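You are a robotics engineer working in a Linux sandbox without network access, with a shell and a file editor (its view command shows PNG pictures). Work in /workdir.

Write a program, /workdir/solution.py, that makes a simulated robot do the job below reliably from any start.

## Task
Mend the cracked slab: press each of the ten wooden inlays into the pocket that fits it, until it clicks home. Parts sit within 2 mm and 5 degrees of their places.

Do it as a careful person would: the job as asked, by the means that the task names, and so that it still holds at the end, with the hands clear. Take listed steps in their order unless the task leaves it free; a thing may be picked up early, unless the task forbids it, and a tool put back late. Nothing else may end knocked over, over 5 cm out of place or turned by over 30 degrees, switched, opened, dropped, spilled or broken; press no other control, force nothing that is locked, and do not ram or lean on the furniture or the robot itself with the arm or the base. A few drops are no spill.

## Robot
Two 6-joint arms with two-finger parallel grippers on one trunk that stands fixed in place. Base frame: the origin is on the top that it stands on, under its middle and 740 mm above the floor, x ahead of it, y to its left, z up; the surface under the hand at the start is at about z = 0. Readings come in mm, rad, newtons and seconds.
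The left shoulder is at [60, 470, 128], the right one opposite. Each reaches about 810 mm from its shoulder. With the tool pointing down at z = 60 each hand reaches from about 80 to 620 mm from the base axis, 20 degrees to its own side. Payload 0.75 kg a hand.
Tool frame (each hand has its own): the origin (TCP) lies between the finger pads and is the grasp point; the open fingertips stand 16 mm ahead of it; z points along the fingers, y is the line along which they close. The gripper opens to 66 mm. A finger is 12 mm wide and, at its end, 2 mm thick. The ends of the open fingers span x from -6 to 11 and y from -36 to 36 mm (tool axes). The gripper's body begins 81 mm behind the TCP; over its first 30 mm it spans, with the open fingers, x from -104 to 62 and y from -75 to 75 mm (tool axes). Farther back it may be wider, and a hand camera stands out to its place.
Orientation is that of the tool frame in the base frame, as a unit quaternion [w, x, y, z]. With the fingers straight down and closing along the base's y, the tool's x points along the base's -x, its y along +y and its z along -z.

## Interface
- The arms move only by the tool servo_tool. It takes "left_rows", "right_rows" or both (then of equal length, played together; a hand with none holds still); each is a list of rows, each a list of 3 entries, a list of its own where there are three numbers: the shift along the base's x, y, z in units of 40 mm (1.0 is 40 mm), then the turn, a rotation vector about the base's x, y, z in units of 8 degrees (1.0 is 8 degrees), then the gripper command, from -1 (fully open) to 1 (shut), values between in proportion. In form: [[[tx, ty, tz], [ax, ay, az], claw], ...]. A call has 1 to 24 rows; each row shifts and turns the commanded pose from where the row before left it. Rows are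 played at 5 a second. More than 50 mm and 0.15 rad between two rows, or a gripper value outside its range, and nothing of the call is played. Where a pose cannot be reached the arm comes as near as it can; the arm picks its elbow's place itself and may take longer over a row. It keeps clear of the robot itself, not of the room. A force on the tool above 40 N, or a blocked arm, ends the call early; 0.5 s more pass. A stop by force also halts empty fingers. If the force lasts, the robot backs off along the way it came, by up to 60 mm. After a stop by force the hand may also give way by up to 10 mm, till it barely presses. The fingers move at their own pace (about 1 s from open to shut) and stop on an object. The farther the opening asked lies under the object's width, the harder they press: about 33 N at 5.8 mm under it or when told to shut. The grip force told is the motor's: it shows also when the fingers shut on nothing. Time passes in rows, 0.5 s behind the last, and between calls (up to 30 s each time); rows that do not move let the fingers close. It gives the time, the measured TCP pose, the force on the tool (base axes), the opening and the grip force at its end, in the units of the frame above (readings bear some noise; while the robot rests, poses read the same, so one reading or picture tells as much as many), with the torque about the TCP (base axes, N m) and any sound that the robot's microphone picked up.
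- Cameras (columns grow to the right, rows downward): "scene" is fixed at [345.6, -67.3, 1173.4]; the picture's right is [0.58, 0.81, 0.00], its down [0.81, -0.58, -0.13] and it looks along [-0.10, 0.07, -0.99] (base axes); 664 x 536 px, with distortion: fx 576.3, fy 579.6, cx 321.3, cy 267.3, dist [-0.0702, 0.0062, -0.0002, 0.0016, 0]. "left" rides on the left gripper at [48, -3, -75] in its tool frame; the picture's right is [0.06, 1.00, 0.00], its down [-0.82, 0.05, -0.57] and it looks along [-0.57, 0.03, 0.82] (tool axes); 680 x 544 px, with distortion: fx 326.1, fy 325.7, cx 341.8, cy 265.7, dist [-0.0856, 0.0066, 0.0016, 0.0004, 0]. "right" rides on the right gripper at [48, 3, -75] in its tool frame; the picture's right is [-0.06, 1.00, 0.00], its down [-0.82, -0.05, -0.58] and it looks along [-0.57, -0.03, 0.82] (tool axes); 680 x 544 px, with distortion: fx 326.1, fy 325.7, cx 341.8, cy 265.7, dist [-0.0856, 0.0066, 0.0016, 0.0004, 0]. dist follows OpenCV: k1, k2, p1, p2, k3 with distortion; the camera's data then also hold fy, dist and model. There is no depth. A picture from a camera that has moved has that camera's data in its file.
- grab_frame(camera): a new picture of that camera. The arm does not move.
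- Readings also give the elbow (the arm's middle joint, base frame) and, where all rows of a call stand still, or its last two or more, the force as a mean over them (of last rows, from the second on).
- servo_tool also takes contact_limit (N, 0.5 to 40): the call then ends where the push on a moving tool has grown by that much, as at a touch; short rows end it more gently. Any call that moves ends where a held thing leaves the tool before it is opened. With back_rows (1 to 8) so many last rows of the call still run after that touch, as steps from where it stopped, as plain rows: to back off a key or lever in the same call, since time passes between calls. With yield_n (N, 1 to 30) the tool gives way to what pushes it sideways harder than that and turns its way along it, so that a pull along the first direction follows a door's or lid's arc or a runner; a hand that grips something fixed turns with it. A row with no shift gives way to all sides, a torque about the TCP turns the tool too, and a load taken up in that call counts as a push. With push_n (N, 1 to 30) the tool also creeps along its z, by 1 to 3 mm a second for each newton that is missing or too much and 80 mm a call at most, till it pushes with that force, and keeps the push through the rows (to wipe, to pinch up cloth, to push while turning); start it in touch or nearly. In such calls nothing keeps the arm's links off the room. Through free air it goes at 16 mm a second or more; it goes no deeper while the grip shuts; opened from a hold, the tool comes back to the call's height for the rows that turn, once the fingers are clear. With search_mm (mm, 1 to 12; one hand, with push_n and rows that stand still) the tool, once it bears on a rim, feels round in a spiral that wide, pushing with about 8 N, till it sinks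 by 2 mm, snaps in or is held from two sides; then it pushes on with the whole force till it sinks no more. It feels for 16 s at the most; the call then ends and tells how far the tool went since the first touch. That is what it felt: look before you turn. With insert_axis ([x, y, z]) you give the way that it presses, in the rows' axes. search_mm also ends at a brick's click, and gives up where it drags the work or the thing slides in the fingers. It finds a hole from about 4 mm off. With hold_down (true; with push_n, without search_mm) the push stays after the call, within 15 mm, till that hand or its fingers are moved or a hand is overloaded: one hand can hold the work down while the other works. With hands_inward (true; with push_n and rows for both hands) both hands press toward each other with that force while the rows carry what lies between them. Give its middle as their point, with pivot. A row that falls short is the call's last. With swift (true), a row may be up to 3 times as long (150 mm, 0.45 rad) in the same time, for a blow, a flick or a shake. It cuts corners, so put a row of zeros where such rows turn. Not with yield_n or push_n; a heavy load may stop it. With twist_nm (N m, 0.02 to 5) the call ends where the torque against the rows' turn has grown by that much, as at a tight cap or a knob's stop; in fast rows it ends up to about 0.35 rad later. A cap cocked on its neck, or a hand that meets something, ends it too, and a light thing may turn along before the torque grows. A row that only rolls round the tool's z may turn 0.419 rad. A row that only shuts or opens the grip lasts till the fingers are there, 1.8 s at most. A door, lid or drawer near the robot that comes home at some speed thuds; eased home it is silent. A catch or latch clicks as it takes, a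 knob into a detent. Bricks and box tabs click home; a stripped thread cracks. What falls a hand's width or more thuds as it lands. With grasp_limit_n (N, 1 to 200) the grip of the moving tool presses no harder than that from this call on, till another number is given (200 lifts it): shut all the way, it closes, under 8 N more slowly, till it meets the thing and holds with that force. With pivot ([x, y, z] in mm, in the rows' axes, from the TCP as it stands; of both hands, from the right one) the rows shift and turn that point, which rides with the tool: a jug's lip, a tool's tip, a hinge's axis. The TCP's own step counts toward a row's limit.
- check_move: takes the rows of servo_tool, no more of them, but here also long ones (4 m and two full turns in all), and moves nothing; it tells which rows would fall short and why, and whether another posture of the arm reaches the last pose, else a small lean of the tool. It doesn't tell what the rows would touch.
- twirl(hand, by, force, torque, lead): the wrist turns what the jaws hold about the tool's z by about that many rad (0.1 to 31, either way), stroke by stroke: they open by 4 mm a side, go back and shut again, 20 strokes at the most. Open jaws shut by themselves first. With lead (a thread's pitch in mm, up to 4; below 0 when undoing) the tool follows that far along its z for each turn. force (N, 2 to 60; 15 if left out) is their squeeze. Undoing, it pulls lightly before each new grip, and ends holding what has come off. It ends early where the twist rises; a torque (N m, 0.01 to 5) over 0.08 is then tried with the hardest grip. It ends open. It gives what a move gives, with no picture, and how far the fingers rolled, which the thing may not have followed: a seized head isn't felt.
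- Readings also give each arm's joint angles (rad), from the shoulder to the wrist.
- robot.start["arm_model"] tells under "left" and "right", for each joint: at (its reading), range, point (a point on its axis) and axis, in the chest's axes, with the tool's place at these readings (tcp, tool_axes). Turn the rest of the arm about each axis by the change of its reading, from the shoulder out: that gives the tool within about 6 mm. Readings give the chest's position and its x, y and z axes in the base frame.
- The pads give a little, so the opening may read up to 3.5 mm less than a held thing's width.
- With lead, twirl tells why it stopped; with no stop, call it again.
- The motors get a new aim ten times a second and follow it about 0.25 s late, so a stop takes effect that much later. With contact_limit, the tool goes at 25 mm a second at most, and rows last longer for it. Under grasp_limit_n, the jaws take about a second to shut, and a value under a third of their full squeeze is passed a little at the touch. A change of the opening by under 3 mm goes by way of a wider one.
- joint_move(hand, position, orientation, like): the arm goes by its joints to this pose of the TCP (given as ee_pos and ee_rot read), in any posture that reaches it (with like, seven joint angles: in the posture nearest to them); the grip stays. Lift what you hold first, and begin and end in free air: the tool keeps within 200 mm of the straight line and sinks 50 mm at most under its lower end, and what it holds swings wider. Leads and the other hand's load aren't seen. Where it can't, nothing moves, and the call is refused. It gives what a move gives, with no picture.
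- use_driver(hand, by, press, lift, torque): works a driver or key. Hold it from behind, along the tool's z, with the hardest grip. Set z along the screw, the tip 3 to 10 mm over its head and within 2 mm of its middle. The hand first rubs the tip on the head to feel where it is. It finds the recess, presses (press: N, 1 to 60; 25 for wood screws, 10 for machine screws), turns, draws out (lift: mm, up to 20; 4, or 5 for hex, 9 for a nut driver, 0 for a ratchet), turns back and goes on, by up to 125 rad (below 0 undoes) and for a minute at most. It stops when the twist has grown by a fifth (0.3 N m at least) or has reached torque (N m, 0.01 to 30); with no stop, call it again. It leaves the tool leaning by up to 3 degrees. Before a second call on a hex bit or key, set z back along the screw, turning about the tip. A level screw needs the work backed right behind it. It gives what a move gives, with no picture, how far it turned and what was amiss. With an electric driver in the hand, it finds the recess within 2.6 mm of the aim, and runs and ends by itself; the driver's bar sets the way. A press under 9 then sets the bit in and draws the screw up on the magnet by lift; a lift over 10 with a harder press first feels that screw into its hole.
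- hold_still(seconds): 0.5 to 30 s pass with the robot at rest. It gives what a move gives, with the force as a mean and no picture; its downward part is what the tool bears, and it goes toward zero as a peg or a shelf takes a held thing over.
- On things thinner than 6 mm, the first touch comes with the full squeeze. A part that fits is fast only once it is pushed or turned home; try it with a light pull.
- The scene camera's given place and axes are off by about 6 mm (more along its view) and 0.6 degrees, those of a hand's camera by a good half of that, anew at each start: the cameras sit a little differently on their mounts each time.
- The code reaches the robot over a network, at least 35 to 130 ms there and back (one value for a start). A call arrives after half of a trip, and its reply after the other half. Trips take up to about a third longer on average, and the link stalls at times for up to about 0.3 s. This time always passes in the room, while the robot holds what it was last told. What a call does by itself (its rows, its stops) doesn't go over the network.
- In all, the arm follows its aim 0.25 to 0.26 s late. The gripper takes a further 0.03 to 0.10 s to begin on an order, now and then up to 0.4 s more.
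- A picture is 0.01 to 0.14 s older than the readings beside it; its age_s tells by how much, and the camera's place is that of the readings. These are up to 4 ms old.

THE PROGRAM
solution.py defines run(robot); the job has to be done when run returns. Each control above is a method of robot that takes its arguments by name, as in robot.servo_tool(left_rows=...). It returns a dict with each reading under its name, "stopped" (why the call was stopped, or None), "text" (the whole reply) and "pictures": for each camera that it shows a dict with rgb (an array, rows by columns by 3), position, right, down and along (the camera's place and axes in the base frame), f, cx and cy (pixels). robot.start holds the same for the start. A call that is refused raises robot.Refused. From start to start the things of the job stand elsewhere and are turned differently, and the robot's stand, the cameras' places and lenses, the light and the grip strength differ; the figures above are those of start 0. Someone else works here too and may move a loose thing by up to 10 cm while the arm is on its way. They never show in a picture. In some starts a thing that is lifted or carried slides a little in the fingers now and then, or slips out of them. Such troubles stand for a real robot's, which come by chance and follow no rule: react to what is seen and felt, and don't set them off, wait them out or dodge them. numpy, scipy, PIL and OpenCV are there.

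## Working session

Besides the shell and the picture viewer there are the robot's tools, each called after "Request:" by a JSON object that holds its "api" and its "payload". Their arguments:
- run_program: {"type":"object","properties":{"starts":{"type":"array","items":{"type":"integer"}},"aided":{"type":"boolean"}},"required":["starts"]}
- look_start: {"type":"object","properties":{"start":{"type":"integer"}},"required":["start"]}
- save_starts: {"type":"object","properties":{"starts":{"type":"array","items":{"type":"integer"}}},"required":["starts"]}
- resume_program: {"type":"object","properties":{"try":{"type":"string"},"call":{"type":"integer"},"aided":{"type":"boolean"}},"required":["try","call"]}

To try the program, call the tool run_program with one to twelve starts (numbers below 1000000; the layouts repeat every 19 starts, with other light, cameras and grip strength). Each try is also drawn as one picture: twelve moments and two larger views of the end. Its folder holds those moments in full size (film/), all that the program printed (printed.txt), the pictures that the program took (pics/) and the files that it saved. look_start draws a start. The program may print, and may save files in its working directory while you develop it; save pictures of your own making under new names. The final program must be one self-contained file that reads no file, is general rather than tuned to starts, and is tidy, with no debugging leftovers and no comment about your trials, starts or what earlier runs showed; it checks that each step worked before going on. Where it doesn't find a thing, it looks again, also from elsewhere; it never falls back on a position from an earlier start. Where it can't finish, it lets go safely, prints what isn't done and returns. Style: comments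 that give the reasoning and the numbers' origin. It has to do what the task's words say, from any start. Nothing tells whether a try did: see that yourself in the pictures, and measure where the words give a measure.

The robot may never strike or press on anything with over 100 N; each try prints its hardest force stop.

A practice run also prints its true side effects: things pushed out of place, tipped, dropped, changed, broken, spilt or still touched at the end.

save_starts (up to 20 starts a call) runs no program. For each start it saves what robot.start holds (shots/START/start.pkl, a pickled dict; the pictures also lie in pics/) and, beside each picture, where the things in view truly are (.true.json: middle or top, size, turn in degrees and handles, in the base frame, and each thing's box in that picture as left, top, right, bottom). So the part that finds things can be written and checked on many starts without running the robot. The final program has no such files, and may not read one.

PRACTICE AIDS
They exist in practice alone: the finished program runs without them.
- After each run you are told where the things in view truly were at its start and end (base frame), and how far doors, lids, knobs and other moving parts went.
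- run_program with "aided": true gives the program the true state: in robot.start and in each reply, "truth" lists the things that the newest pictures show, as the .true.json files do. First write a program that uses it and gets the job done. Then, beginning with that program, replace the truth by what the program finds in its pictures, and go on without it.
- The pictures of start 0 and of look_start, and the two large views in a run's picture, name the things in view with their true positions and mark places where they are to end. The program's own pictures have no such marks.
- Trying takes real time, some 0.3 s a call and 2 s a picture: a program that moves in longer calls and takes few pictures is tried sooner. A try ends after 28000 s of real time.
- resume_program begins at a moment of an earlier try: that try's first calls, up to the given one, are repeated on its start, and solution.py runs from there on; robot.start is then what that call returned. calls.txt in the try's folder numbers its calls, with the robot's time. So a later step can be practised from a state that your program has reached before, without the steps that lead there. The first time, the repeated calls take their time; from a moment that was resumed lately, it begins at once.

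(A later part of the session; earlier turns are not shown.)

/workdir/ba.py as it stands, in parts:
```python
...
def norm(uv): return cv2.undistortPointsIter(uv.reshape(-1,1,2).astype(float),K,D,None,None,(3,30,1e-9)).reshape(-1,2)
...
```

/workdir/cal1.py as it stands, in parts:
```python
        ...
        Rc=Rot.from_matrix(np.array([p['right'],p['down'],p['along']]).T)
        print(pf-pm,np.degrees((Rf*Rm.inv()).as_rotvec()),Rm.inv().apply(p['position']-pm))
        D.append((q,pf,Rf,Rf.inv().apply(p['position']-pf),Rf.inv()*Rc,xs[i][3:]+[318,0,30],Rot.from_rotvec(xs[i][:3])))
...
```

View /workdir/v/a.png

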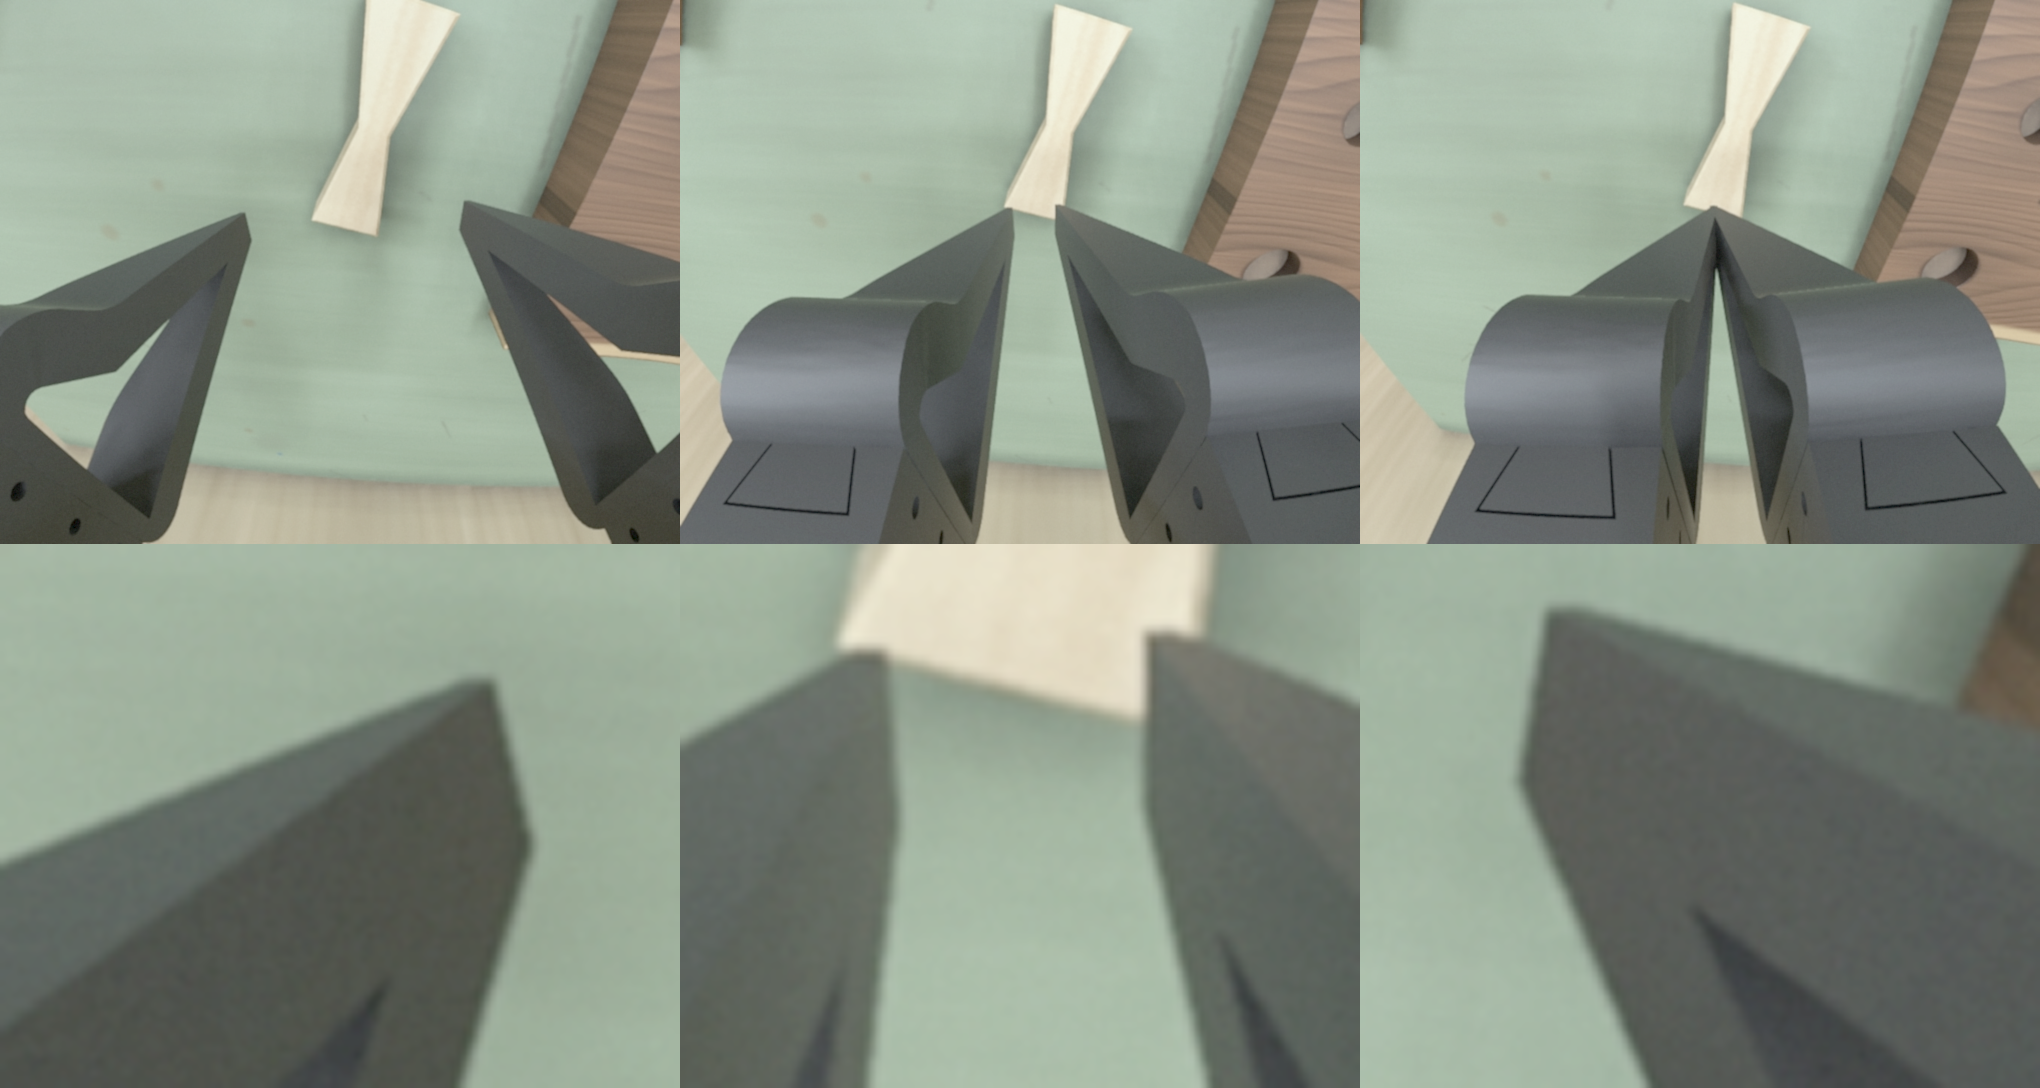

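```bash
cd /workdir; cat > vis.py <<'EOF'
import itertools
from dataclasses import dataclass

import cv2
import numpy as np
from scipy.interpolate import CubicSpline
from scipy.ndimage import map_coordinates
from scipy.spatial.transform import Rotation

# ---------------------------------------------------------------------------
# Rigid poses: 4 x 4 matrices, mm and rad
# ---------------------------------------------------------------------------
DEG = np.pi / 180


def pose(shift=(0, 0, 0), turn=(0, 0, 0)):
    T = np.eye(4)
    T[:3, :3] = Rotation.from_rotvec(np.array(turn, float)).as_matrix()
    T[:3, 3] = shift
    return T


def inv(T):
    out = np.eye(4)
    out[:3, :3] = T[:3, :3].T
    out[:3, 3] = -T[:3, :3].T @ T[:3, 3]
    return out


def apply(T, points):
    return np.asarray(points, float) @ T[:3, :3].T + T[:3, 3]


def turn_of(T):
    return Rotation.from_matrix(T[:3, :3]).as_rotvec()


def six(T):
    """Shift and rotation vector of a pose, as one vector."""
    return np.r_[T[:3, 3], turn_of(T)]


def unit(v):
    return v / (np.linalg.norm(v, axis=-1, keepdims=True) + 1e-12)


# ---------------------------------------------------------------------------
# The drawing of the work, measured in rectified hand-camera pictures
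# ---------------------------------------------------------------------------
INLAY_HEIGHT = 22.0
CHAMFER = 1.0
SLAB_TOP = 30.0
SLAB_HALF_LENGTH = 220.0
POCKET_DEPTH = 12.0
PLAY = 0.3            # between an inlay and its pocket, on each side


@dataclass(frozen=True)
class Kind:
    """An inlay's shape, and its pocket's middle on the slab (x across, y along)."""
    name: str
    length: float
    width: float
    waist: float      # 0 for a round inlay
    pocket: tuple

    @property
    def round(self):
        return self.waist == 0

    def outline(self, grow=0.0):
        """Corners of the outline, anticlockwise, with the length along x."""
        if self.round:
            a = np.arange(24) * np.pi / 12
            return (self.width / 2 + grow) * np.c_[np.cos(a), np.sin(a)]
        slope = (self.width - self.waist) / self.length
        side = grow * np.hypot(1, slope)
        x, y, w = self.length / 2 + grow, self.width / 2 + side + slope * grow, self.waist / 2 + side
        return np.array([[x, y], [0, w], [-x, y], [-x, -y], [0, -w], [x, -y]])


KINDS = [
    Kind("butterfly 40", 40, 19.2, 7.9, (1.3, -128.0)),
    Kind("butterfly 56", 56, 20.2, 8.3, (2.1, -80.0)),
    Kind("butterfly 72", 72, 30.2, 12.5, (11.5, -28.0)),
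    Kind("butterfly 48", 48, 24.2, 9.9, (-3.9, 23.85)),
    Kind("butterfly 80", 80, 23.3, 9.6, (-4.7, 75.75)),
    Kind("butterfly 64", 64, 27.3, 11.2, (-12.1, 129.7)),
    Kind("butterfly 88", 88, 31.3, 12.8, (3.9, 184.7)),
    Kind("round 22", 22, 22, 0, (-40.7, -175.95)),
    Kind("round 30", 30, 30, 0, (41.1, -181.95)),
    Kind("round 16", 16, 16, 0, (63.1, 21.8)),
]

# Borders of the pale sapwood bands (x at even steps from y = -220 to 220), with
# the way towards the pale side, and those of the blue crack (y = -156 to 220).
BAND_BORDERS = [
    (1, [-93.8, -96.1, -97.6, -97.8, -96.1, -93.8, -91.6, -90.5, -90.0, -89.8, -88.7,
         -86.9, -85.6, -85.8, -87.6, -90.3, -92.6, -93.7, -93.7, -94.3, -95.1]),
    (-1, [86.9, 87.7, 88.1, 88.2, 89.5, 91.6, 94.3, 96.0, 96.1, 94.8, 93.0,
          91.8, 91.2, 90.9, 90.0, 87.8, 85.5, 83.8, 83.9, 85.6, 87.6]),
]
BAND_WIDTH = 10.0
CRACK_BORDERS = [
    (1, [-5.9, -1.5, 0.5, 0.3, -0.1, 0.8, 4.2, 7.8, 10.2, 9.2, 4.5, -0.6, -6.2,
         -7.6, -7.4, -7.2, -6.9, -10.4, -12.6, -14.5, -13.1, -7.4, -2.9, 3.1, 3.7, 2.8]),
    (-1, [-3.8, 0.5, 2.4, 2.3, 1.8, 3.2, 6.1, 10.5, 12.8, 11.9, 8.1, 1.8, -1.9,
          -4.4, -3.8, -2.2, -3.5, -4.9, -8.7, -9.7, -7.4, -3.3, 4.2, 7.5, 10.1, 9.1]),
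]

# Mixes of red, green and blue that grow across an edge.
REDDER = (1.0, 0.0, 0.0)
BRIGHTER = (0.4, 0.4, 0.2)
BLUER = (-0.7, 0.0, 0.7)
GREENER = (-0.8, 0.8, 0.0)
ANY_CHANGE = (0.0, 0.0, 0.0)


@dataclass
class Edges:
    """Points on a thing's edges, in its own frame."""
    at: np.ndarray
    along: np.ndarray
    across: np.ndarray    # towards the side where the colour mix is greater
    mix: np.ndarray
    blur: np.ndarray      # how unsure the edge's place is, in pixels

    @staticmethod
    def make(at, along, across, mix, blur=0.3):
        at = np.asarray(at, float)
        wide = [np.broadcast_to(np.asarray(v, float), at.shape) for v in (along, across, mix)]
        return Edges(at, *wide, np.full(len(at), blur))

    @staticmethod
    def line(a, b, across, mix, step=2.0, margin=1.5, blur=0.3):
        a, b = np.asarray(a, float), np.asarray(b, float)
        length = np.linalg.norm(b - a)
        s = np.linspace(margin, length - margin, max(2, int((length - 2 * margin) / step) + 1))
        return Edges.make(a + s[:, None] * unit(b - a), unit(b - a), across, mix, blur)

    @staticmethod
    def join(parts):
        return Edges(*(np.concatenate(column) for column in zip(*(vars(p).values() for p in parts))))

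    def pick(self, which):
        return Edges(*(column[which] for column in vars(self).values()))

    def moved(self, T):
        R = T[:3, :3].T
        return Edges(apply(T, self.at), self.along @ R, self.across @ R, self.mix, self.blur)


def lifted(xy, z):
    return np.c_[xy, np.full(len(xy), float(z))]


def rim(kind, grow, z, mix, step=2.0, blur=0.3):
    """The outline of an inlay or pocket at one height; 'across' points outward."""
    if kind.round:
        radius = kind.width / 2 + grow
        a = np.linspace(0, 2 * np.pi, int(2 * np.pi * radius / min(step, 1.5)), endpoint=False)
        out = lifted(np.c_[np.cos(a), np.sin(a)], 0)
        return Edges.make(radius * out + (0, 0, z), np.cross((0, 0, 1), out), out, mix, blur)
    corners = lifted(kind.outline(grow), z)
    return Edges.join([Edges.line(a, b, unit(np.cross(b - a, (0, 0, 1))), mix, step, blur=blur)
                       for a, b in zip(corners, np.roll(corners, -1, 0))])


def curve(knots, y0, y1, y, side, mix, blur):
    spline = CubicSpline(np.linspace(y0, y1, len(knots)), knots)
    along = unit(lifted(np.c_[spline(y, 1), np.ones(len(y))], 0))
    return Edges.make(lifted(np.c_[spline(y), y], 0), along, side * np.cross(along, (0, 0, 1)), mix, blur)


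def slab_edges(eye, filled=()):
    """Lines on the slab's top, which is the plane z = 0 of the slab's frame."""
    parts = [rim(k, PLAY, 0, REDDER).moved(pose((*k.pocket, 0))) for k in KINDS if k not in filled]
    y = np.arange(-215, 216, 4.0)
    for side, knots in BAND_BORDERS:
        parts.append(curve(knots, -220, 220, y, side, REDDER, 0.5))
        parts.append(curve(np.add(knots, side * BAND_WIDTH), -220, 220, y, -side, BRIGHTER, 1.5))
    y = np.array([v for v in np.arange(-150, 218, 2.5)
                  if all(abs(v - k.pocket[1]) > k.waist / 2 + 3 for k in KINDS if not k.round)])
    parts += [curve(knots, -156, 220, y, side, BLUER, 0.4) for side, knots in CRACK_BORDERS]
    for side in (-1, 1):
        # From beyond the end, its sawn face shows, and the green begins at its foot.
        end = side * SLAB_HALF_LENGTH
        z = 0 if side * eye[1] < SLAB_HALF_LENGTH else -SLAB_TOP
        parts.append(Edges.line((-82, end, z), (76, end, z), (0, side, 0), GREENER, 3.0, blur=0.5))
    return Edges.join(parts)


# ---------------------------------------------------------------------------
# Pictures, and fitting a thing's edges to them
# ---------------------------------------------------------------------------
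class View:
    def __init__(self, picture):
        self.rgb = np.asarray(picture["rgb"]).astype(np.float32)
        self.focal = np.array([picture["f"], picture.get("fy", picture["f"])], float)
        self.middle = np.array([picture["cx"], picture["cy"]], float)
        self.dist = np.asarray(picture.get("dist", np.zeros(5)), float)
        self.told = np.eye(4)     # the camera's pose as the robot reckons it
        self.told[:3, :3] = Rotation.from_matrix(
            np.array([picture[axis] for axis in ("right", "down", "along")]).T).as_matrix()
        self.told[:3, 3] = picture["position"]
        self.blocked = np.zeros(self.rgb.shape[:2], np.uint8)

    def project(self, points):
        """Pixels of points given in the camera's frame."""
        k1, k2, p1, p2, k3 = self.dist
        z = np.maximum(points[..., 2], 1.0)
        x, y = points[..., 0] / z, points[..., 1] / z
        r2 = np.minimum(x * x + y * y, 3.5)    # the lens model holds no farther out
        k = 1 + r2 * (k1 + r2 * (k2 + r2 * k3))
        return np.stack([x * k + 2 * p1 * x * y + p2 * (r2 + 2 * x * x),
                         y * k + 2 * p2 * x * y + p1 * (r2 + 2 * y * y)], -1) * self.focal + self.middle

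    def rays(self, pixels):
        seen = (np.asarray(pixels, float) - self.middle) / self.focal
        ray = np.concatenate([seen, np.ones_like(seen[..., :1])], -1)
        for _ in range(12):
            ray[..., :2] += seen - (self.project(ray) - self.middle) / self.focal
        return ray

    def on_plane(self, camera, pixels, z):
        """Where the rays through these pixels meet a level plane."""
        rays = self.rays(pixels) @ camera[:3, :3].T
        return camera[:3, 3] + rays * (z - camera[2, 3]) / np.minimum(rays[..., 2:], -1e-3)

    def shows(self, pixels, blocked=None, border=5):
        h, w = self.blocked.shape
        u, v = np.moveaxis(np.rint(np.clip(pixels, -1, 9999)).astype(int), -1, 0)
        inside = (u >= border) & (u < w - border) & (v >= border) & (v < h - border)
        mask = self.blocked if blocked is None else blocked
        return inside & (mask[np.clip(v, 0, h - 1), np.clip(u, 0, w - 1)] == 0)

    def cover(self, solids, margin=0):
        """Mask of the pixels that convex solids (corners in the camera's frame) take up."""
        mask = np.zeros_like(self.blocked)
        for corners in solids:
            flat = (corners[:, :2] / np.maximum(corners[:, 2:], 1.0)).astype(np.float32)
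            hull = cv2.convexHull(flat)[:, 0]
            t = np.linspace(0, 1, 8, endpoint=False)[:, None]
            border = np.concatenate([a + t * (b - a) for a, b in zip(hull, np.roll(hull, -1, 0))])
            pixels = np.clip(self.project(lifted(border, 1)), -3000, 3000)
            cv2.fillPoly(mask, [np.rint(pixels * 8).astype(np.int32)], 1, shift=3)
        if margin:
            mask = cv2.dilate(mask, cv2.getStructuringElement(cv2.MORPH_ELLIPSE, (2 * margin + 1,) * 2))
        return mask

    def trace(self, edges, T):
        """Pixels of the edge points, and the picture's direction across each edge."""
        pixels = self.project(apply(T, edges.at))
        along = unit(self.project(apply(T, edges.at + 0.1 * edges.along)) - pixels)
        normal = along[:, ::-1] * (1, -1)
        side = self.project(apply(T, edges.at + 0.1 * edges.across)) - pixels
        return pixels, normal * np.where((side * normal).sum(1) < 0, -1, 1)[:, None]

    def seek(self, pixels, normal, mix, reach):
        """Distance along each normal to the edge that shows there, and its contrast."""
        s = np.arange(-reach - 1.5, reach + 1.6, 0.5)
        t = np.arange(-2, 3.0)
        grid = (pixels[:, None, None] + s[None, :, None, None] * normal[:, None, None]
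                + t[None, None, :, None] * (normal[:, ::-1] * (1, -1))[:, None, None])
        grid = grid.reshape(len(pixels), -1, 2).astype(np.float32)
        profile = cv2.remap(self.rgb, grid, None, cv2.INTER_CUBIC, borderMode=cv2.BORDER_REPLICATE)
        profile = profile.reshape(len(pixels), len(s), len(t), 3).mean(2)
        step = profile[:, 4:] - profile[:, :-4]
        slope = np.where(mix.any(1)[:, None], (step * mix[:, None]).sum(2),
                         np.linalg.norm(step, axis=2) / 1.5)
        s = s[3:-3]
        before, here, after = slope[:, :-2], slope[:, 1:-1], slope[:, 2:]
        # Of the peaks, a strong one near the expected place wins.
        merit = np.where((here >= before) & (here > after), here, 0) / (1 + (s / reach) ** 2)
        i, k = np.arange(len(pixels)), merit.argmax(1)
        a, b, c = before[i, k], here[i, k], after[i, k]
        shift = np.clip(0.25 * (a - c) / np.minimum(a - 2 * b + c, -1e-6), -0.25, 0.25)
        return s[k] + shift, np.where(merit[i, k] > 0, b, 0)


@dataclass
class Fit:
    T: np.ndarray         # the thing's pose in the camera's frame
    share: float          # of the edge points in view, those that lie on an edge
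    count: int            # the number of these
    cov: np.ndarray       # of a shift and turn in the thing's own frame


def carried(T):
    """Takes a small shift and turn, given in a frame T, to the frame that T is given in."""
    R = T[:3, :3]
    out = np.zeros((6, 6))
    out[:3, :3] = out[3:, 3:] = R
    out[:3, 3:] = np.cross(T[:3, 3], R.T).T
    return out


def spread(mm, degrees):
    """Covariance of a shift and a turn with these standard deviations."""
    return np.diag(np.r_[np.broadcast_to(mm, 3), np.broadcast_to(degrees, 3) * DEG] ** 2)


def fit_edges(view, edges_at, T, prior, prior_cov, reaches=(6, 4, 2.5, 1.5, 1.5), blocked=None):
    """Move a thing from the pose T until its edges lie on those in the picture.

    The prior pose (with its covariance in the thing's frame) decides what the
    edges leave open.
    """
    prior_info = np.linalg.inv(prior_cov)
    result = Fit(T, 0.0, 0, prior_cov)
    for reach in reaches:
        edges = edges_at(T)
        edges = edges.pick(view.shows(view.project(apply(T, edges.at)), blocked))
        if len(edges.at) < 8:
            return Fit(T, 0.0, 0, prior_cov)
        pixels, normal = view.trace(edges, T)
        distance, contrast = view.seek(pixels, normal, edges.mix, reach)
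        found = pixels + distance[:, None] * normal
        trust = np.clip((contrast - 2.5) / 8, 0, 1)    # grain alone reaches about 3 levels

        def miss(T):
            return ((found - view.project(apply(T, edges.at))) * normal).sum(1)

        for _ in range(3):
            r = miss(T)
            J = np.array([(r - miss(T @ pose(d[:3], d[3:]))) / d.sum()
                          for d in np.diag([1e-2] * 3 + [1e-4] * 3)]).T
            # Neighbouring points share their errors, so each counts as a third.
            scale = np.maximum(edges.blur * 1.5, reach / 4)
            weight = trust / (1 + (r / scale) ** 2) / edges.blur ** 2 / 3
            info = J.T @ (J * weight[:, None]) + prior_info
            step = np.linalg.solve(info, J.T @ (weight * r) + prior_info @ six(inv(T) @ prior))
            T = T @ pose(step[:3], step[3:])
        good = (np.abs(miss(T)) < 0.5 + edges.blur) & (trust > 0.1)
        result = Fit(T, float(good.mean()), int(good.sum()), np.linalg.inv(info))
    return result


def best_guesses(view, edges, guesses, blur, keep, blocked=None):
    """Of many poses, those that lay the edges along steps of the right colour."""
    smooth = cv2.GaussianBlur(view.rgb, (0, 0), blur)
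    gx, gy = (cv2.Sobel(smooth, cv2.CV_32F, *d, ksize=3) * blur / 8 for d in ((1, 0), (0, 1)))
    h, w = view.blocked.shape
    guesses = np.asarray(guesses)
    scores = []
    for T in np.array_split(guesses, len(guesses) // 300 + 1):
        R, shift = T[:, :3, :3].transpose(0, 2, 1), T[:, None, :3, 3]
        points = edges.at @ R + shift
        pixels = view.project(points)
        normal = unit(view.project(points + edges.along @ R) - pixels)[..., ::-1] * (1, -1)
        side = ((view.project(points + edges.across @ R) - pixels) * normal).sum(-1, keepdims=True)
        normal *= np.sign(side)
        u = np.clip(np.rint(pixels[..., 0]), 0, w - 1).astype(int)
        v = np.clip(np.rint(pixels[..., 1]), 0, h - 1).astype(int)
        across = gx[v, u] * normal[..., :1] + gy[v, u] * normal[..., 1:]
        along = gx[v, u] * normal[..., 1:] - gy[v, u] * normal[..., :1]
        signed = edges.mix.any(1)
        a = np.where(signed, (across * edges.mix).sum(-1), np.linalg.norm(across, axis=-1))
        b = np.where(signed, np.abs((along * edges.mix).sum(-1)), np.linalg.norm(along, axis=-1))
        scores.append((view.shows(pixels, blocked) * (a - b) / (np.hypot(a, b) + 4)).sum(1))
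    return guesses[np.argsort(-np.concatenate(scores))[:keep]]
EOF
cat > fing.py <<'EOF'
from vis import *
import pickle
from scipy.optimize import least_squares
np.set_printoptions(precision=2,suppress=True,linewidth=160)
def mount(h):
    s=1 if h=='left' else -1
    T=np.eye(4); T[:3,:3]=Rotation.from_matrix(np.array([[.06*s,.998,0],[-.817,.049*s,-.575],[-.574,.0345*s,.818]]).T).as_matrix(); T[:3,3]=[48,-2.9*s,-74.9]; return T
def fedges(g,w):
    xa,xb,t,ox,oy,cx,cy,dy=g; out=[]
    for s in(-1,1):
        y=w/2+dy
        out+=[Edges.line((xa,s*(y+t),16),(xa+ox,s*(y+t+oy),-24),(0,0,1),BRIGHTER,1e9),Edges.line((xa,s*y,16),(xb,s*y,16),(0,-s,0),BRIGHTER,1e9,margin=2.5),Edges.line((xb,s*y,16),(xb+cx,s*(y+cy),-34),(0,-s,0),BRIGHTER,1e9,margin=2.5)]
    res=[]
    for e,n in zip(out,(16,8,16)*2):
        res.append(Edges.make(np.linspace(e.at[0],e.at[1],n),e.along[0],e.across[0],BRIGHTER))
    return Edges.join(res)
if __name__=='__main__':
  V=[]
  for s in range(19):
    d=pickle.load(open(f'shots/{s}/start.pkl','rb'))
    for h in('left','right'): V.append((View(d['pictures'][h]),h,d[h+'_gripper_width'],len(V)))
  L=[l for l in pickle.load(open('runs/003_start0/log.pkl','rb'))]
  V.append((View(L[-3]['pictures']['right']),'right',L[-4]['right_gripper_width'],1)); print(V[-1][2])
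  v=V[1][0]; T=inv(mount('right'))
  g=np.array([6,-6,1.5,10,12,-17,2,0.]); 
  M=np.zeros((38,6))
  grid=np.array(list(itertools.product(np.arange(-9,9.1,1.5),repeat=3)))
  for v,h,w,i in V[:38]:
    G=[inv(mount(h))@pose(-d) for d in grid]; b=best_guesses(v,fedges(g,w),G,3,1)[0]; M[i,:3]=(inv(b)-mount(h))[:3,3]
  def cam(h,m): T=mount(h)@pose((0,0,0),m[3:]*DEG); T[:3,3]+=m[:3]; return inv(T)
  for reach in (25,14,8,4,2,2):
    E=[]
    for v,h,w,i in V:
        e=fedges(g,w); px,n=v.trace(e,cam(h,M[i])); d,c=v.seek(px,n,e.mix,reach); E.append((px+d[:,None]*n,n,np.clip(c/15,0,1)))
    def res(z):
        g,M=z[:8],z[8:].reshape(-1,6); ee={w:fedges(g,w).at for w in set(x[2] for x in V)}
        return np.concatenate([((v.project(apply(cam(h,M[i]),ee[w]))-f)*n).sum(1)*c*(3 if w<50 else 1) for (v,h,w,i),(f,n,c) in zip(V,E)]+[(M/[3,3,3,.3,.3,.3]*.3).ravel()])
    z=np.r_[g,M.ravel()]
    for it in range(3):
        r=res(z); Jm=np.array([(res(z+1e-4*e)-r)/1e-4 for e in np.eye(len(z))]).T; w=1/np.sqrt(1+(r/(reach/6))**2); w[-228:]=1
        z=z-np.linalg.lstsq(Jm*w[:,None],r*w,rcond=None)[0]
    g,M=z[:8],z[8:].reshape(-1,6); print(reach,g,np.percentile(np.abs(res(z)[:-228]),[50,90,98]))
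  print(M[:10],M.mean(0),M.std(0),np.abs(M).max(0))
  ims=[]
  for v,h,w,i in [V[0],V[7],V[-1]]:
    im=v.rgb[...,::-1].astype('u1').copy()
    for p in v.project(apply(cam(h,M[i]),fedges(g,w).at)): cv2.circle(im,(round(p[0]),round(p[1])),1,(0,0,255),-1)
    ims.append(im)
  cv2.imwrite('v/a.png',np.hstack(ims))
EOF
time python3 fing.py
```

```text
12.8
25 [  8.22  -1.66   0.98   7.86  17.5  -19.05   5.5    0.03] [0.11 0.45 4.05]
14 [  7.86  -2.14   1.65   8.01  17.24 -18.26   5.09  -0.03] [0.07 0.25 1.86]
8 [  7.8   -2.13   1.81   8.04  17.18 -18.29   5.11  -0.04] [0.06 0.2  0.82]
4 [  7.76  -2.12   1.98   8.1   16.99 -18.33   5.13  -0.04] [0.05 0.17 0.59]
2 [  7.69  -2.11   2.26   8.2   16.64 -18.36   5.14  -0.05] [0.05 0.16 0.42]
2 [  7.64  -2.11   2.41   8.25  16.5  -18.36   5.14  -0.05] [0.05 0.16 0.41]
[[ 0.37  0.84 -2.78  0.17  0.15  0.1 ]
 [ 0.92 -3.74  1.36  0.05 -0.01 -0.09]
 [-5.85 -3.63  4.33  0.08  0.13 -0.33]
 [-4.54  2.15  1.38 -0.03 -0.4  -0.33]
 [-1.06  0.21 -0.46 -0.06  0.32  0.24]
 [ 1.57 -0.48 -3.47 -0.32 -0.37  0.09]
 [-0.07  0.58  0.06  0.21  0.13  0.03]
 [ 0.83 -0.52 -4.96 -0.4  -0.13  0.2 ]
 [-1.42 -1.43 -4.12 -0.22  0.4   0.12]
 [-0.86 -0.75  1.79  0.42 -0.16  0.31]] [ 0.   -0.34 -0.96 -0.03  0.02  0.02] [2.8  2.02 3.38 0.21 0.32 0.17] [6.03 4.12 7.75 0.61 0.65 0.36]
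real	0m32.202s
user	0m33.892s
sys	0m0.405s
```

View /workdir/v/a.png

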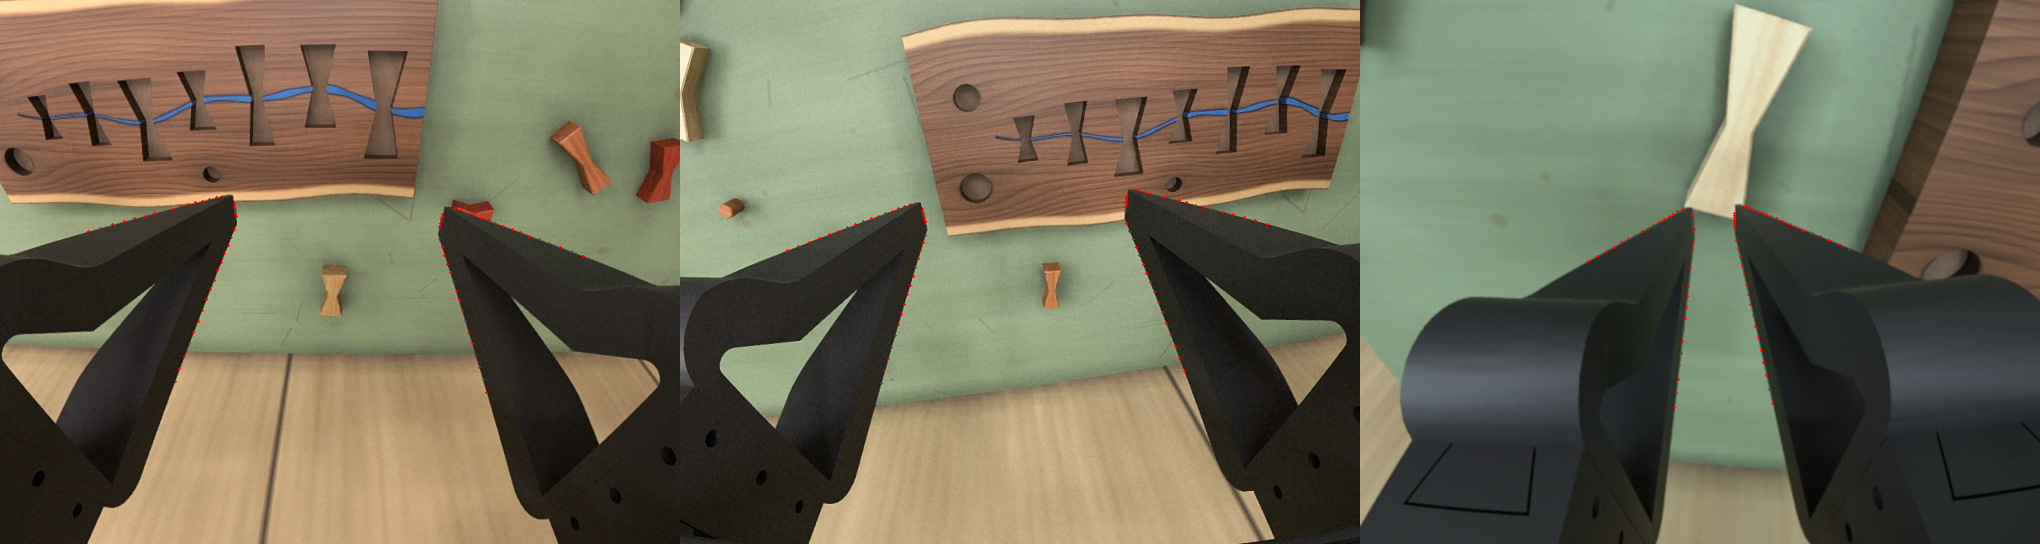

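```bash
cd /workdir; cat >> vis.py <<'EOF'


# ---------------------------------------------------------------------------
# The fingers, as the hand's camera sees them
# ---------------------------------------------------------------------------
TIP = np.array([2.8, 0.0, 16.0])    # the middle between the fingertips, in the tool's frame


def finger_edges(opening):
    """Each finger's three straight borders, fitted to pictures at two openings."""
    parts = []
    for side in (-1, 1):
        def at(x, out, z):
            return x, side * (opening / 2 + out), z
        parts += [Edges.line(at(7.65, 2.4, 16), at(15.9, 18.9, -24), (0, 0, 1), BRIGHTER, 2.5),
                  Edges.line(at(7.65, 0, 16), at(-2.1, 0, 16), (0, -side, 0), BRIGHTER, 0.7, 2.0),
                  Edges.line(at(-2.1, 0, 16), at(-20.5, 5.1, -34), (0, -side, 0), BRIGHTER, 3.0, 2.5)]
    return Edges.join(parts)


def finger_solids(opening):
    """Convex hulls round the fingers and their roots, in the tool's frame."""
    blade = [(7.65, 0, 16), (7.65, 2.4, 16), (-2.1, 0, 16), (-2.1, 2.4, 16),
             (22.5, 32, -56), (22.5, 4, -56), (-32, 8.3, -65), (-32, 35, -65)]
    root = [(x, y, z) for x, z in ((24, -40), (31, -52), (31, -72), (-32, -72)) for y in (5, 45)]
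    return [(np.array(solid) + (0, opening / 2, 0)) * (1, side, 1)
            for solid in (blade, root) for side in (-1, 1)]


def find_mount(view, nominal, opening):
    """The camera's true pose on the hand, from where the fingers show."""
    edges = finger_edges(opening)
    shifts = itertools.product(np.arange(-12, 12.1, 2), repeat=3)
    guesses = best_guesses(view, edges, [inv(nominal) @ pose(s) for s in shifts], 3, 3)
    at_camera = carried(pose(nominal[:3, 3]))
    cov = at_camera @ spread(3.5, 0.3) @ at_camera.T
    return max((fit_edges(view, lambda _: edges, T, inv(nominal), cov, (10, 6, 3, 1.5)) for T in guesses),
               key=lambda fit: fit.count)


def find_slab(view, camera, mm, degrees, filled=(), search=0):
    """Fit the slab, given the camera's likely pose in the slab's frame and how sure that is."""
    prior = inv(camera)
    cov = carried(camera) @ spread(mm, degrees) @ carried(camera).T
    edges = slab_edges(camera[:3, 3], filled)
    guesses = [prior]
    if search:
        steps = np.arange(-search, search + 0.1, 1.2) * DEG
        rolls = np.arange(-search, search + 0.1, 3.0) * DEG if search > 3 else [0]
        heights = (-12, 0, 12) if search > 3 else (0,)
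        guesses = [inv(pose((0, 0, z)) @ camera @ pose(turn=turn))
                   for z in heights for turn in itertools.product(steps, steps, rolls)]
        guesses = best_guesses(view, edges.pick(slice(None, None, 4)), guesses, 3, 4)
    return max((fit_edges(view, lambda _: edges, T, prior, cov, (10, 6, 4, 2.5, 1.5, 1.5)) for T in guesses),
               key=lambda fit: fit.count)
EOF
cat > t1.py <<'EOF'
from vis import *
from fing import mount
import pickle,json,time
np.set_printoptions(precision=2,suppress=True,linewidth=160)
def draw(v,T,e):
    im=v.rgb[...,::-1].astype('u1').copy(); im[v.blocked>0,0]=120
    px=v.project(apply(T,e.at))
    for p in px[v.shows(px)]: cv2.circle(im,(round(p[0]),round(p[1])),1,(0,0,255),-1)
    return im
if __name__=='__main__':
  for s in range(19):
    d=pickle.load(open(f'shots/{s}/start.pkl','rb')); c=json.load(open(f'shots/{s}/pics/000_scene.true.json'))['things'][-1]['centre']
    S=pose((c[0],c[1],30))
    for h in('left','right'):
        t=time.time(); v=View(d['pictures'][h]); m=find_mount(v,mount(h),66); v.blocked=v.cover([apply(m.T,p) for p in finger_solids(66)],5)
        t1=time.time(); f=find_slab(v,inv(S)@v.told,10,5,search=9); C=S@inv(f.T)
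        print(s,h,'%.2f'%m.share,(inv(m.T)-mount(h))[:3,3],'| %.2f %d'%(f.share,f.count),C[:3,3]-v.told[:3,3],turn_of(C@inv(v.told))/DEG,'%.1f %.1f'%(t1-t,time.time()-t1))
  out=[];ims=[]
  for run in ('004','005'):
    for l in pickle.load(open(f'runs/{run}_start3/log.pkl','rb')):
      if l['tag']!='survey': continue
      h=l['cam']; v=View(l['pic']); m=find_mount(v,mount(h),66); v.blocked=v.cover([apply(m.T,p) for p in finger_solids(66)],5)
      S=pose((318,0,30)); f=find_slab(v,inv(S)@v.told,10,5,search=9); C=S@inv(f.T)
      print(h,'%.2f'%m.share,(inv(m.T)-mount(h))[:3,3],'| %.2f %d'%(f.share,f.count),C[:3,3]-v.told[:3,3],turn_of(C@inv(v.told))/DEG)
      l.pop('pic'); out.append(dict(l,C=C,told=v.told,m=inv(m.T),share=f.share,count=f.count)); ims.append(draw(v,f.T,slab_edges(inv(f.T)[:3,3])))
  pickle.dump(out,open('cal3.pkl','wb'))
  cv2.imwrite('v/a.png',np.hstack([ims[13],ims[33],ims[38]]))
EOF
time python3 t1.py
```

```text
0 left 0.99 [ 0.42  0.88 -2.89] | 0.95 1120 [-7.89 -2.96  0.99] [-1.24 -3.3  -3.2 ] 0.2 1.3
0 right 0.99 [ 0.97 -3.52  1.26] | 0.94 901 [-2.61 -0.87 -5.39] [-2.89 -2.98  4.66] 0.2 1.3
1 left 1.00 [-5.84 -3.62  4.21] | 0.96 1109 [ 1.83 -6.92 -5.02] [-0.7  -1.19  0.52] 0.2 1.4
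1 right 0.99 [-4.52  2.08  1.27] | 0.94 870 [-0.84  3.31  1.44] [ 2.91  0.93 -1.49] 0.1 1.3
2 left 1.00 [-1.05  0.29 -0.59] | 0.95 970 [-4.46  2.35  1.01] [-2.75 -1.23 -3.67] 0.1 1.1
2 right 0.98 [ 1.58 -0.56 -3.61] | 0.90 999 [-7.25  1.96  6.93] [ 3.04  1.55 -4.11] 0.1 1.2
3 left 0.99 [ 0.03  0.6  -0.2 ] | 0.96 1132 [-3.99 -3.62  3.52] [-1.92  1.14  5.01] 0.2 1.4
3 right 1.00 [ 0.88 -0.56 -5.27] | 0.94 1337 [-4.05 -3.52 13.22] [ 5.99  3.87 -3.05] 0.2 1.4
4 left 0.99 [-1.36 -1.35 -4.42] | 0.93 887 [-0.47 -4.52  2.89] [ 2.06 -2.05 -1.4 ] 0.1 1.2
4 right 1.00 [-0.73 -0.75  1.54] | 0.95 1250 [ 0.44 -0.63 -2.57] [-1.47 -0.97  1.95] 0.2 1.3
5 left 0.99 [-2.51  2.03 -1.23] | 0.97 999 [-2.21 -0.96  1.62] [-1.36 -0.52 -0.49] 0.1 1.2
5 right 0.97 [-2.6  -2.58  3.14] | 0.96 1221 [ 1.76 -6.44  0.4 ] [0.58 1.55 1.78] 0.2 1.3
6 left 1.00 [ 2.97  0.52 -4.89] | 0.92 797 [-3.8   3.13  7.93] [-1.03  0.85 -1.97] 0.2 1.1
6 right 1.00 [ 2.87  1.4  -6.17] | 0.95 1148 [-6.6  11.98 -0.12] [-2.32 -4.93 -2.59] 0.1 1.2
7 left 1.00 [-5.11  0.27 -0.85] | 0.95 980 [4.64 0.19 4.06] [-0.29  0.24  0.64] 0.1 1.2
7 right 0.92 [ 1.99 -3.82 -2.46] | 0.93 1038 [-2.21 -0.93  0.86] [-2.03 -1.7  -0.29] 0.1 1.1
8 left 1.00 [ 3.79 -3.75 -1.94] | 0.96 802 [-6.45 -4.47  3.25] [-0.82  0.17 -0.27] 0.1 1.1
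8 right 0.99 [-1.09  1.89  1.72] | 0.93 1007 [ 4.43 -0.92  1.43] [-1.03  1.56 -2.9 ] 0.1 1.2
9 left 0.99 [-0.99 -2.52 -0.93] | 0.97 978 [-0.21 -1.99  4.27] [-1.78  1.96  2.13] 0.1 1.2
9 right 1.00 [1.75 0.93 4.96] | 0.95 1236 [-6.33  4.4  -5.55] [ 0.39 -1.02 -1.25] 0.1 1.2
10 left 0.98 [-2.44  0.47 -2.76] | 0.95 1072 [-5.93 -4.23  6.27] [-4.15  2.31  4.12] 0.2 1.3
10 right 0.97 [-1.35  1.1   3.39] | 0.92 1112 [-2.63  1.3  -3.3 ] [ 1.95  0.76 -0.04] 0.1 1.3
11 left 1.00 [-0.38  2.08  1.6 ] | 0.88 803 [ 1.89  1.55 -1.85] [ 2.64 -0.9   0.95] 0.1 1.1
11 right 0.98 [ 2.23  2.07 -7.95] | 0.90 1082 [-3.2   3.72  7.41] [-2.13 -1.57  0.75] 0.1 1.2
12 left 1.00 [-1.54  0.15  0.01] | 0.91 196 [ 3.61 -4.03 -0.67] [ 4.63  0.16 -0.33] 0.1 0.9
12 right 1.00 [ 0.38 -2.27  2.16] | 0.90 919 [ 0.66 -0.77 -3.87] [-2.03 -0.32 -2.17] 0.1 1.2
13 left 1.00 [ 6.06  1.98 -4.24] | 0.96 1339 [-13.33  -2.56   1.66] [-1.65 -1.94 -1.97] 0.1 1.2
13 right 1.00 [-1.09  0.65  1.48] | 0.94 868 [ 3.81 -0.31  1.04] [-0.81  0.93 -2.22] 0.1 1.1
14 left 0.99 [ 5.65  1.83 -5.24] | 0.95 1035 [-3.3   7.04  9.75] [-0.95  2.98  0.29] 0.1 1.2
14 right 0.98 [ 1.27 -2.58 -6.05] | 0.91 1108 [-11.02   3.73   0.52] [ 0.89 -3.32  2.14] 0.2 1.3
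15 left 0.99 [-2.96 -0.82  3.06] | 0.93 794 [ 5.41 -2.28 -1.45] [2.1  0.4  3.68] 0.2 1.2
15 right 1.00 [ 2.54 -0.58 -0.54] | 0.92 1257 [-10.17   3.11  -1.2 ] [ 1.52 -2.3   2.15] 0.2 1.4
16 left 1.00 [ 3.38 -0.19 -6.44] | 0.92 1220 [-6.69 -0.85  8.52] [-2.68  0.28  2.25] 0.1 1.2
16 right 0.98 [-3.46 -2.09  0.33] | 0.90 914 [-3.82  3.88 -1.84] [ 0.68 -2.5   1.02] 0.1 1.2
17 left 1.00 [-2.43 -4.1   1.88] | 0.94 894 [  1.75 -10.13  -0.94] [0.27 0.16 6.24] 0.1 1.0
17 right 0.99 [0.91 3.57 2.53] | 0.90 960 [-1.32 -3.02  5.9 ] [ 2.31  4.49 -0.19] 0.1 1.1
18 left 1.00 [-1.91 -2.18 -1.18] | 0.96 1079 [ 3.25 -2.22  2.85] [1.34 0.85 0.94] 0.1 1.0
18 right 1.00 [ 4.53  0.41 -6.54] | 0.95 1077 [-3.07 -0.69  8.65] [-1.39  0.14 -1.94] 0.1 1.0
right 1.00 [ 0.9  -0.56 -5.28] | 0.90 445 [-3.04  1.19 11.24] [ 6.58  2.47 -6.15]
right 1.00 [ 0.9  -0.58 -5.27] | 0.92 292 [-3.24  0.34 10.6 ] [ 6.61  1.94 -6.11]
right 0.98 [ 0.85 -0.61 -5.31] | 0.87 494 [-4.35  2.63 11.7 ] [ 6.27  3.03 -6.28]
right 1.00 [ 0.9  -0.55 -5.27] | 0.93 650 [-3.17  0.41 11.94] [ 6.29  3.19 -5.88]
right 0.99 [ 0.89 -0.57 -5.29] | 0.95 468 [-2.04 -0.81 11.69] [ 6.51  2.98 -5.86]
right 0.97 [ 0.86 -0.59 -5.31] | 0.91 631 [-3.66  1.98 13.05] [ 5.82  3.77 -6.05]
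right 0.97 [ 0.87 -0.59 -5.31] | 0.91 686 [-2.64 -0.66 13.12] [ 5.88  3.86 -5.52]
right 1.00 [ 0.88 -0.58 -5.29] | 0.92 517 [-2.27 -1.83 12.66] [ 6.21  3.44 -5.43]
right 0.97 [ 0.88 -0.56 -5.3 ] | 0.90 715 [-3.19  1.02 13.64] [ 5.45  4.28 -5.9 ]
right 0.99 [ 0.88 -0.6  -5.31] | 0.93 823 [-2.22 -2.11 14.  ] [ 5.68  4.29 -4.92]
right 1.00 [ 0.94 -0.64 -5.25] | 0.92 610 [-1.91 -3.64 13.45] [ 6.05  3.93 -4.63]
right 0.95 [ 0.88 -0.59 -5.34] | 0.92 820 [-2.23 -0.26 14.69] [ 5.26  4.64 -5.29]
right 1.00 [ 0.9  -0.58 -5.31] | 0.94 951 [-1.36 -4.43 14.69] [ 5.48  4.76 -3.94]
right 1.00 [ 0.87 -0.56 -5.32] | 0.38 238 [-23.55  -1.15  12.98] [ 7.58 -6.49 -2.5 ]
right 0.94 [ 0.83 -0.59 -5.39] | 0.92 794 [-4.85 -8.42  7.84] [ 4.27  5.38 -4.67]
left 1.00 [ 0.06  0.59 -0.2 ] | 0.93 455 [-3.51 -4.74  3.02] [-2.01  0.76  5.84]
left 1.00 [ 0.05  0.61 -0.18] | 0.98 258 [-2.75 -4.49  2.75] [-2.    0.78  5.88]
left 0.99 [ 0.04  0.56 -0.18] | 0.84 477 [-2.97 -5.75  3.55] [-2.01  1.02  5.87]
left 1.00 [ 0.05  0.56 -0.18] | 0.94 625 [-3.51 -4.41  3.52] [-1.95  0.99  5.78]
left 1.00 [ 0.04  0.59 -0.18] | 0.96 354 [-3.4  -4.57  3.26] [-1.96  0.87  5.81]
left 0.99 [ 0.    0.53 -0.19] | 0.90 679 [-3.36 -5.11  3.84] [-1.9   1.23  5.88]
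left 0.95 [ 0.07  0.56 -0.19] | 0.94 744 [-3.37 -4.43  3.27] [-1.94  1.2   5.68]
left 1.00 [ 0.03  0.55 -0.21] | 0.93 474 [-3.17 -4.05  3.  ] [-2.01  1.14  5.67]
left 0.95 [ 0.03  0.57 -0.2 ] | 0.91 766 [-3.58 -5.15  3.8 ] [-1.85  1.38  5.78]
left 0.97 [ 0.04  0.61 -0.21] | 0.95 879 [-3.81 -3.56  3.24] [-1.96  1.33  5.49]
left 0.99 [ 0.02  0.59 -0.22] | 0.92 585 [-3.38 -3.21  3.23] [-2.04  1.21  5.4 ]
left 0.93 [ 0.03  0.62 -0.24] | 0.94 805 [-3.93 -4.39  3.66] [-1.86  1.41  5.61]
left 1.00 [ 0.05  0.58 -0.23] | 0.93 920 [-3.63 -2.32  3.1 ] [-1.96  1.49  5.19]
left 0.98 [ 0.01  0.58 -0.22] | 0.91 599 [-4.25 -1.6   3.58] [-2.16  1.28  4.95]
left 0.90 [ 0.09  0.55 -0.19] | 0.92 811 [-3.73 -3.53  3.96] [-1.84  1.55  5.36]
right 0.94 [ 0.87 -0.57 -5.3 ] | 0.93 800 [-2.87 -0.72 13.8 ] [ 5.88  4.01 -5.04]
right 0.97 [ 0.9  -0.61 -5.32] | 0.97 767 [-4.57 -2.95  9.86] [ 6.2   4.34 -5.1 ]
right 1.00 [ 0.89 -0.55 -5.29] | 0.92 1114 [-4.94 -4.87  6.09] [ 6.09  4.75 -5.03]
right 0.97 [ 0.89 -0.6  -5.29] | 0.96 926 [-3.93 -6.79  3.58] [ 5.84  5.17 -5.05]
right 0.99 [ 0.87 -0.59 -5.27] | 0.94 799 [-2.17 -7.06  3.81] [ 5.43  5.25 -5.18]
right 0.98 [ 0.9  -0.66 -5.27] | 0.94 647 [-0.08 -6.28  6.26] [ 5.16  5.14 -5.27]
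right 1.00 [ 0.86 -0.59 -5.28] | 0.93 852 [-2.55 -7.22  3.48] [ 5.48  5.27 -5.04]
right 0.94 [ 0.92 -0.69 -5.27] | 0.95 852 [-4.26 -6.94  3.51] [ 5.78  5.19 -4.89]
right 1.00 [ 0.9  -0.53 -5.24] | 0.93 1145 [-5.15 -5.11  5.8 ] [ 6.06  4.84 -4.89]
right 0.95 [ 0.87 -0.56 -5.34] | 0.96 764 [-4.24 -3.34  9.98] [ 6.16  4.47 -4.98]
right 0.90 [ 0.87 -0.53 -5.35] | 0.93 746 [-2.87 -1.08 13.49] [ 5.84  3.99 -5.1 ]
right 1.00 [ 0.89 -0.56 -5.29] | 0.94 619 [-0.05 -0.76 15.19] [ 5.59  4.01 -5.17]
right 1.00 [ 0.88 -0.59 -5.28] | 0.95 439 [ 1.14 -1.92 13.88] [ 5.31  4.15 -5.2 ]
right 0.91 [ 0.88 -0.57 -5.26] | 0.96 426 [ 1.52 -2.8  12.21] [ 5.15  4.35 -5.24]
right 1.00 [ 0.88 -0.56 -5.26] | 0.96 433 [ 1.21 -1.93 13.54] [ 5.22  4.26 -5.25]
right 1.00 [ 0.89 -0.56 -5.29] | 0.95 627 [-0.71 -1.06 15.07] [ 5.61  3.99 -5.16]
right 0.92 [ 0.89 -0.52 -5.3 ] | 0.92 772 [-2.92 -0.91 13.45] [ 5.86  3.93 -5.05]
right 1.00 [ 0.85 -0.58 -5.28] | 0.91 675 [-7.2  -0.22  9.51] [ 5.95  4.48 -5.44]
right 0.99 [ 0.86 -0.57 -5.33] | 0.92 886 [ 1.73 -2.96 14.74] [ 5.68  3.36 -5.16]
right 0.99 [ 0.88 -0.61 -5.31] | 0.91 1046 [ 0.11 -2.07 16.34] [ 6.13  3.86 -6.2 ]
right 0.95 [ 0.85 -0.55 -5.3 ] | 0.94 506 [-3.67 -0.52  9.84] [ 5.75  3.9  -4.43]
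right 0.95 [ 0.89 -0.57 -5.3 ] | 0.92 733 [-2.87 -0.11 13.51] [ 5.87  3.9  -5.32]
left 0.95 [ 0.05  0.61 -0.2 ] | 0.95 843 [-3.59 -4.3   3.61] [-1.94  1.31  5.55]
left 0.98 [ 0.05  0.56 -0.24] | 0.94 769 [-6.01 -3.26  2.28] [-1.77  1.28  5.54]
left 1.00 [ 0.03  0.56 -0.22] | 0.96 1082 [-7.47 -0.42  0.9 ] [-1.62  1.16  5.64]
left 0.97 [ 0.04  0.66 -0.17] | 0.96 955 [-6.69  1.39  0.51] [-1.48  1.04  5.6 ]
left 0.98 [ 0.03  0.6  -0.16] | 0.92 795 [-4.6   2.73  0.95] [-1.43  0.92  5.55]
left 0.99 [ 0.05  0.59 -0.16] | 0.93 724 [-1.88  2.48  1.8 ] [-1.56  0.81  5.61]
left 0.98 [ 0.01  0.56 -0.16] | 0.92 815 [-4.3   2.95  0.91] [-1.44  0.95  5.45]
left 0.93 [ 0.03  0.63 -0.15] | 0.96 920 [-6.49  1.68  0.38] [-1.54  1.14  5.49]
left 0.98 [ 0.02  0.66 -0.17] | 0.96 1087 [-7.33 -0.7   0.97] [-1.6   1.17  5.55]
left 0.97 [ 0.04  0.58 -0.2 ] | 0.93 787 [-5.99 -3.13  2.16] [-1.74  1.33  5.55]
left 0.93 [ 0.07  0.6  -0.18] | 0.95 819 [-3.71 -4.02  3.42] [-1.92  1.24  5.54]
left 1.00 [ 0.03  0.58 -0.19] | 0.95 653 [-1.12 -3.73  4.04] [-2.03  1.11  5.59]
left 0.99 [ 0.04  0.62 -0.2 ] | 0.97 540 [ 0.21 -2.16  3.89] [-1.94  0.87  5.58]
left 0.95 [ 0.03  0.53 -0.15] | 0.97 528 [ 0.26 -0.96  3.5 ] [-1.85  0.78  5.58]
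left 0.98 [ 0.05  0.66 -0.27] | 0.96 530 [ 0.41 -2.2   3.8 ] [-1.91  0.88  5.67]
left 1.00 [ 0.04  0.6  -0.21] | 0.95 647 [-1.16 -3.58  4.13] [-2.1   1.12  5.62]
left 0.95 [ 0.02  0.58 -0.21] | 0.95 834 [-3.39 -4.43  3.58] [-1.96  1.26  5.54]
left 1.00 [ 0.01  0.59 -0.18] | 0.93 688 [-4.43 -4.49  3.11] [-3.33  1.56  5.23]
left 0.99 [ 0.03  0.58 -0.23] | 0.95 881 [-2.74 -3.37  3.47] [-0.41  0.94  5.43]
left 0.98 [ 0.01  0.59 -0.21] | 0.96 596 [-3.69 -3.83  1.11] [-1.87  0.01  5.13]
left 1.00 [ 0.02  0.6  -0.21] | 0.94 1082 [-2.08 -3.94  5.66] [-1.85  2.43  5.53]
left 0.98 [ 0.06  0.55 -0.2 ] | 0.94 807 [-3.64 -4.45  3.67] [-2.01  1.28  5.61]
real	2m12.764s
user	2m9.872s
sys	0m2.156s
```

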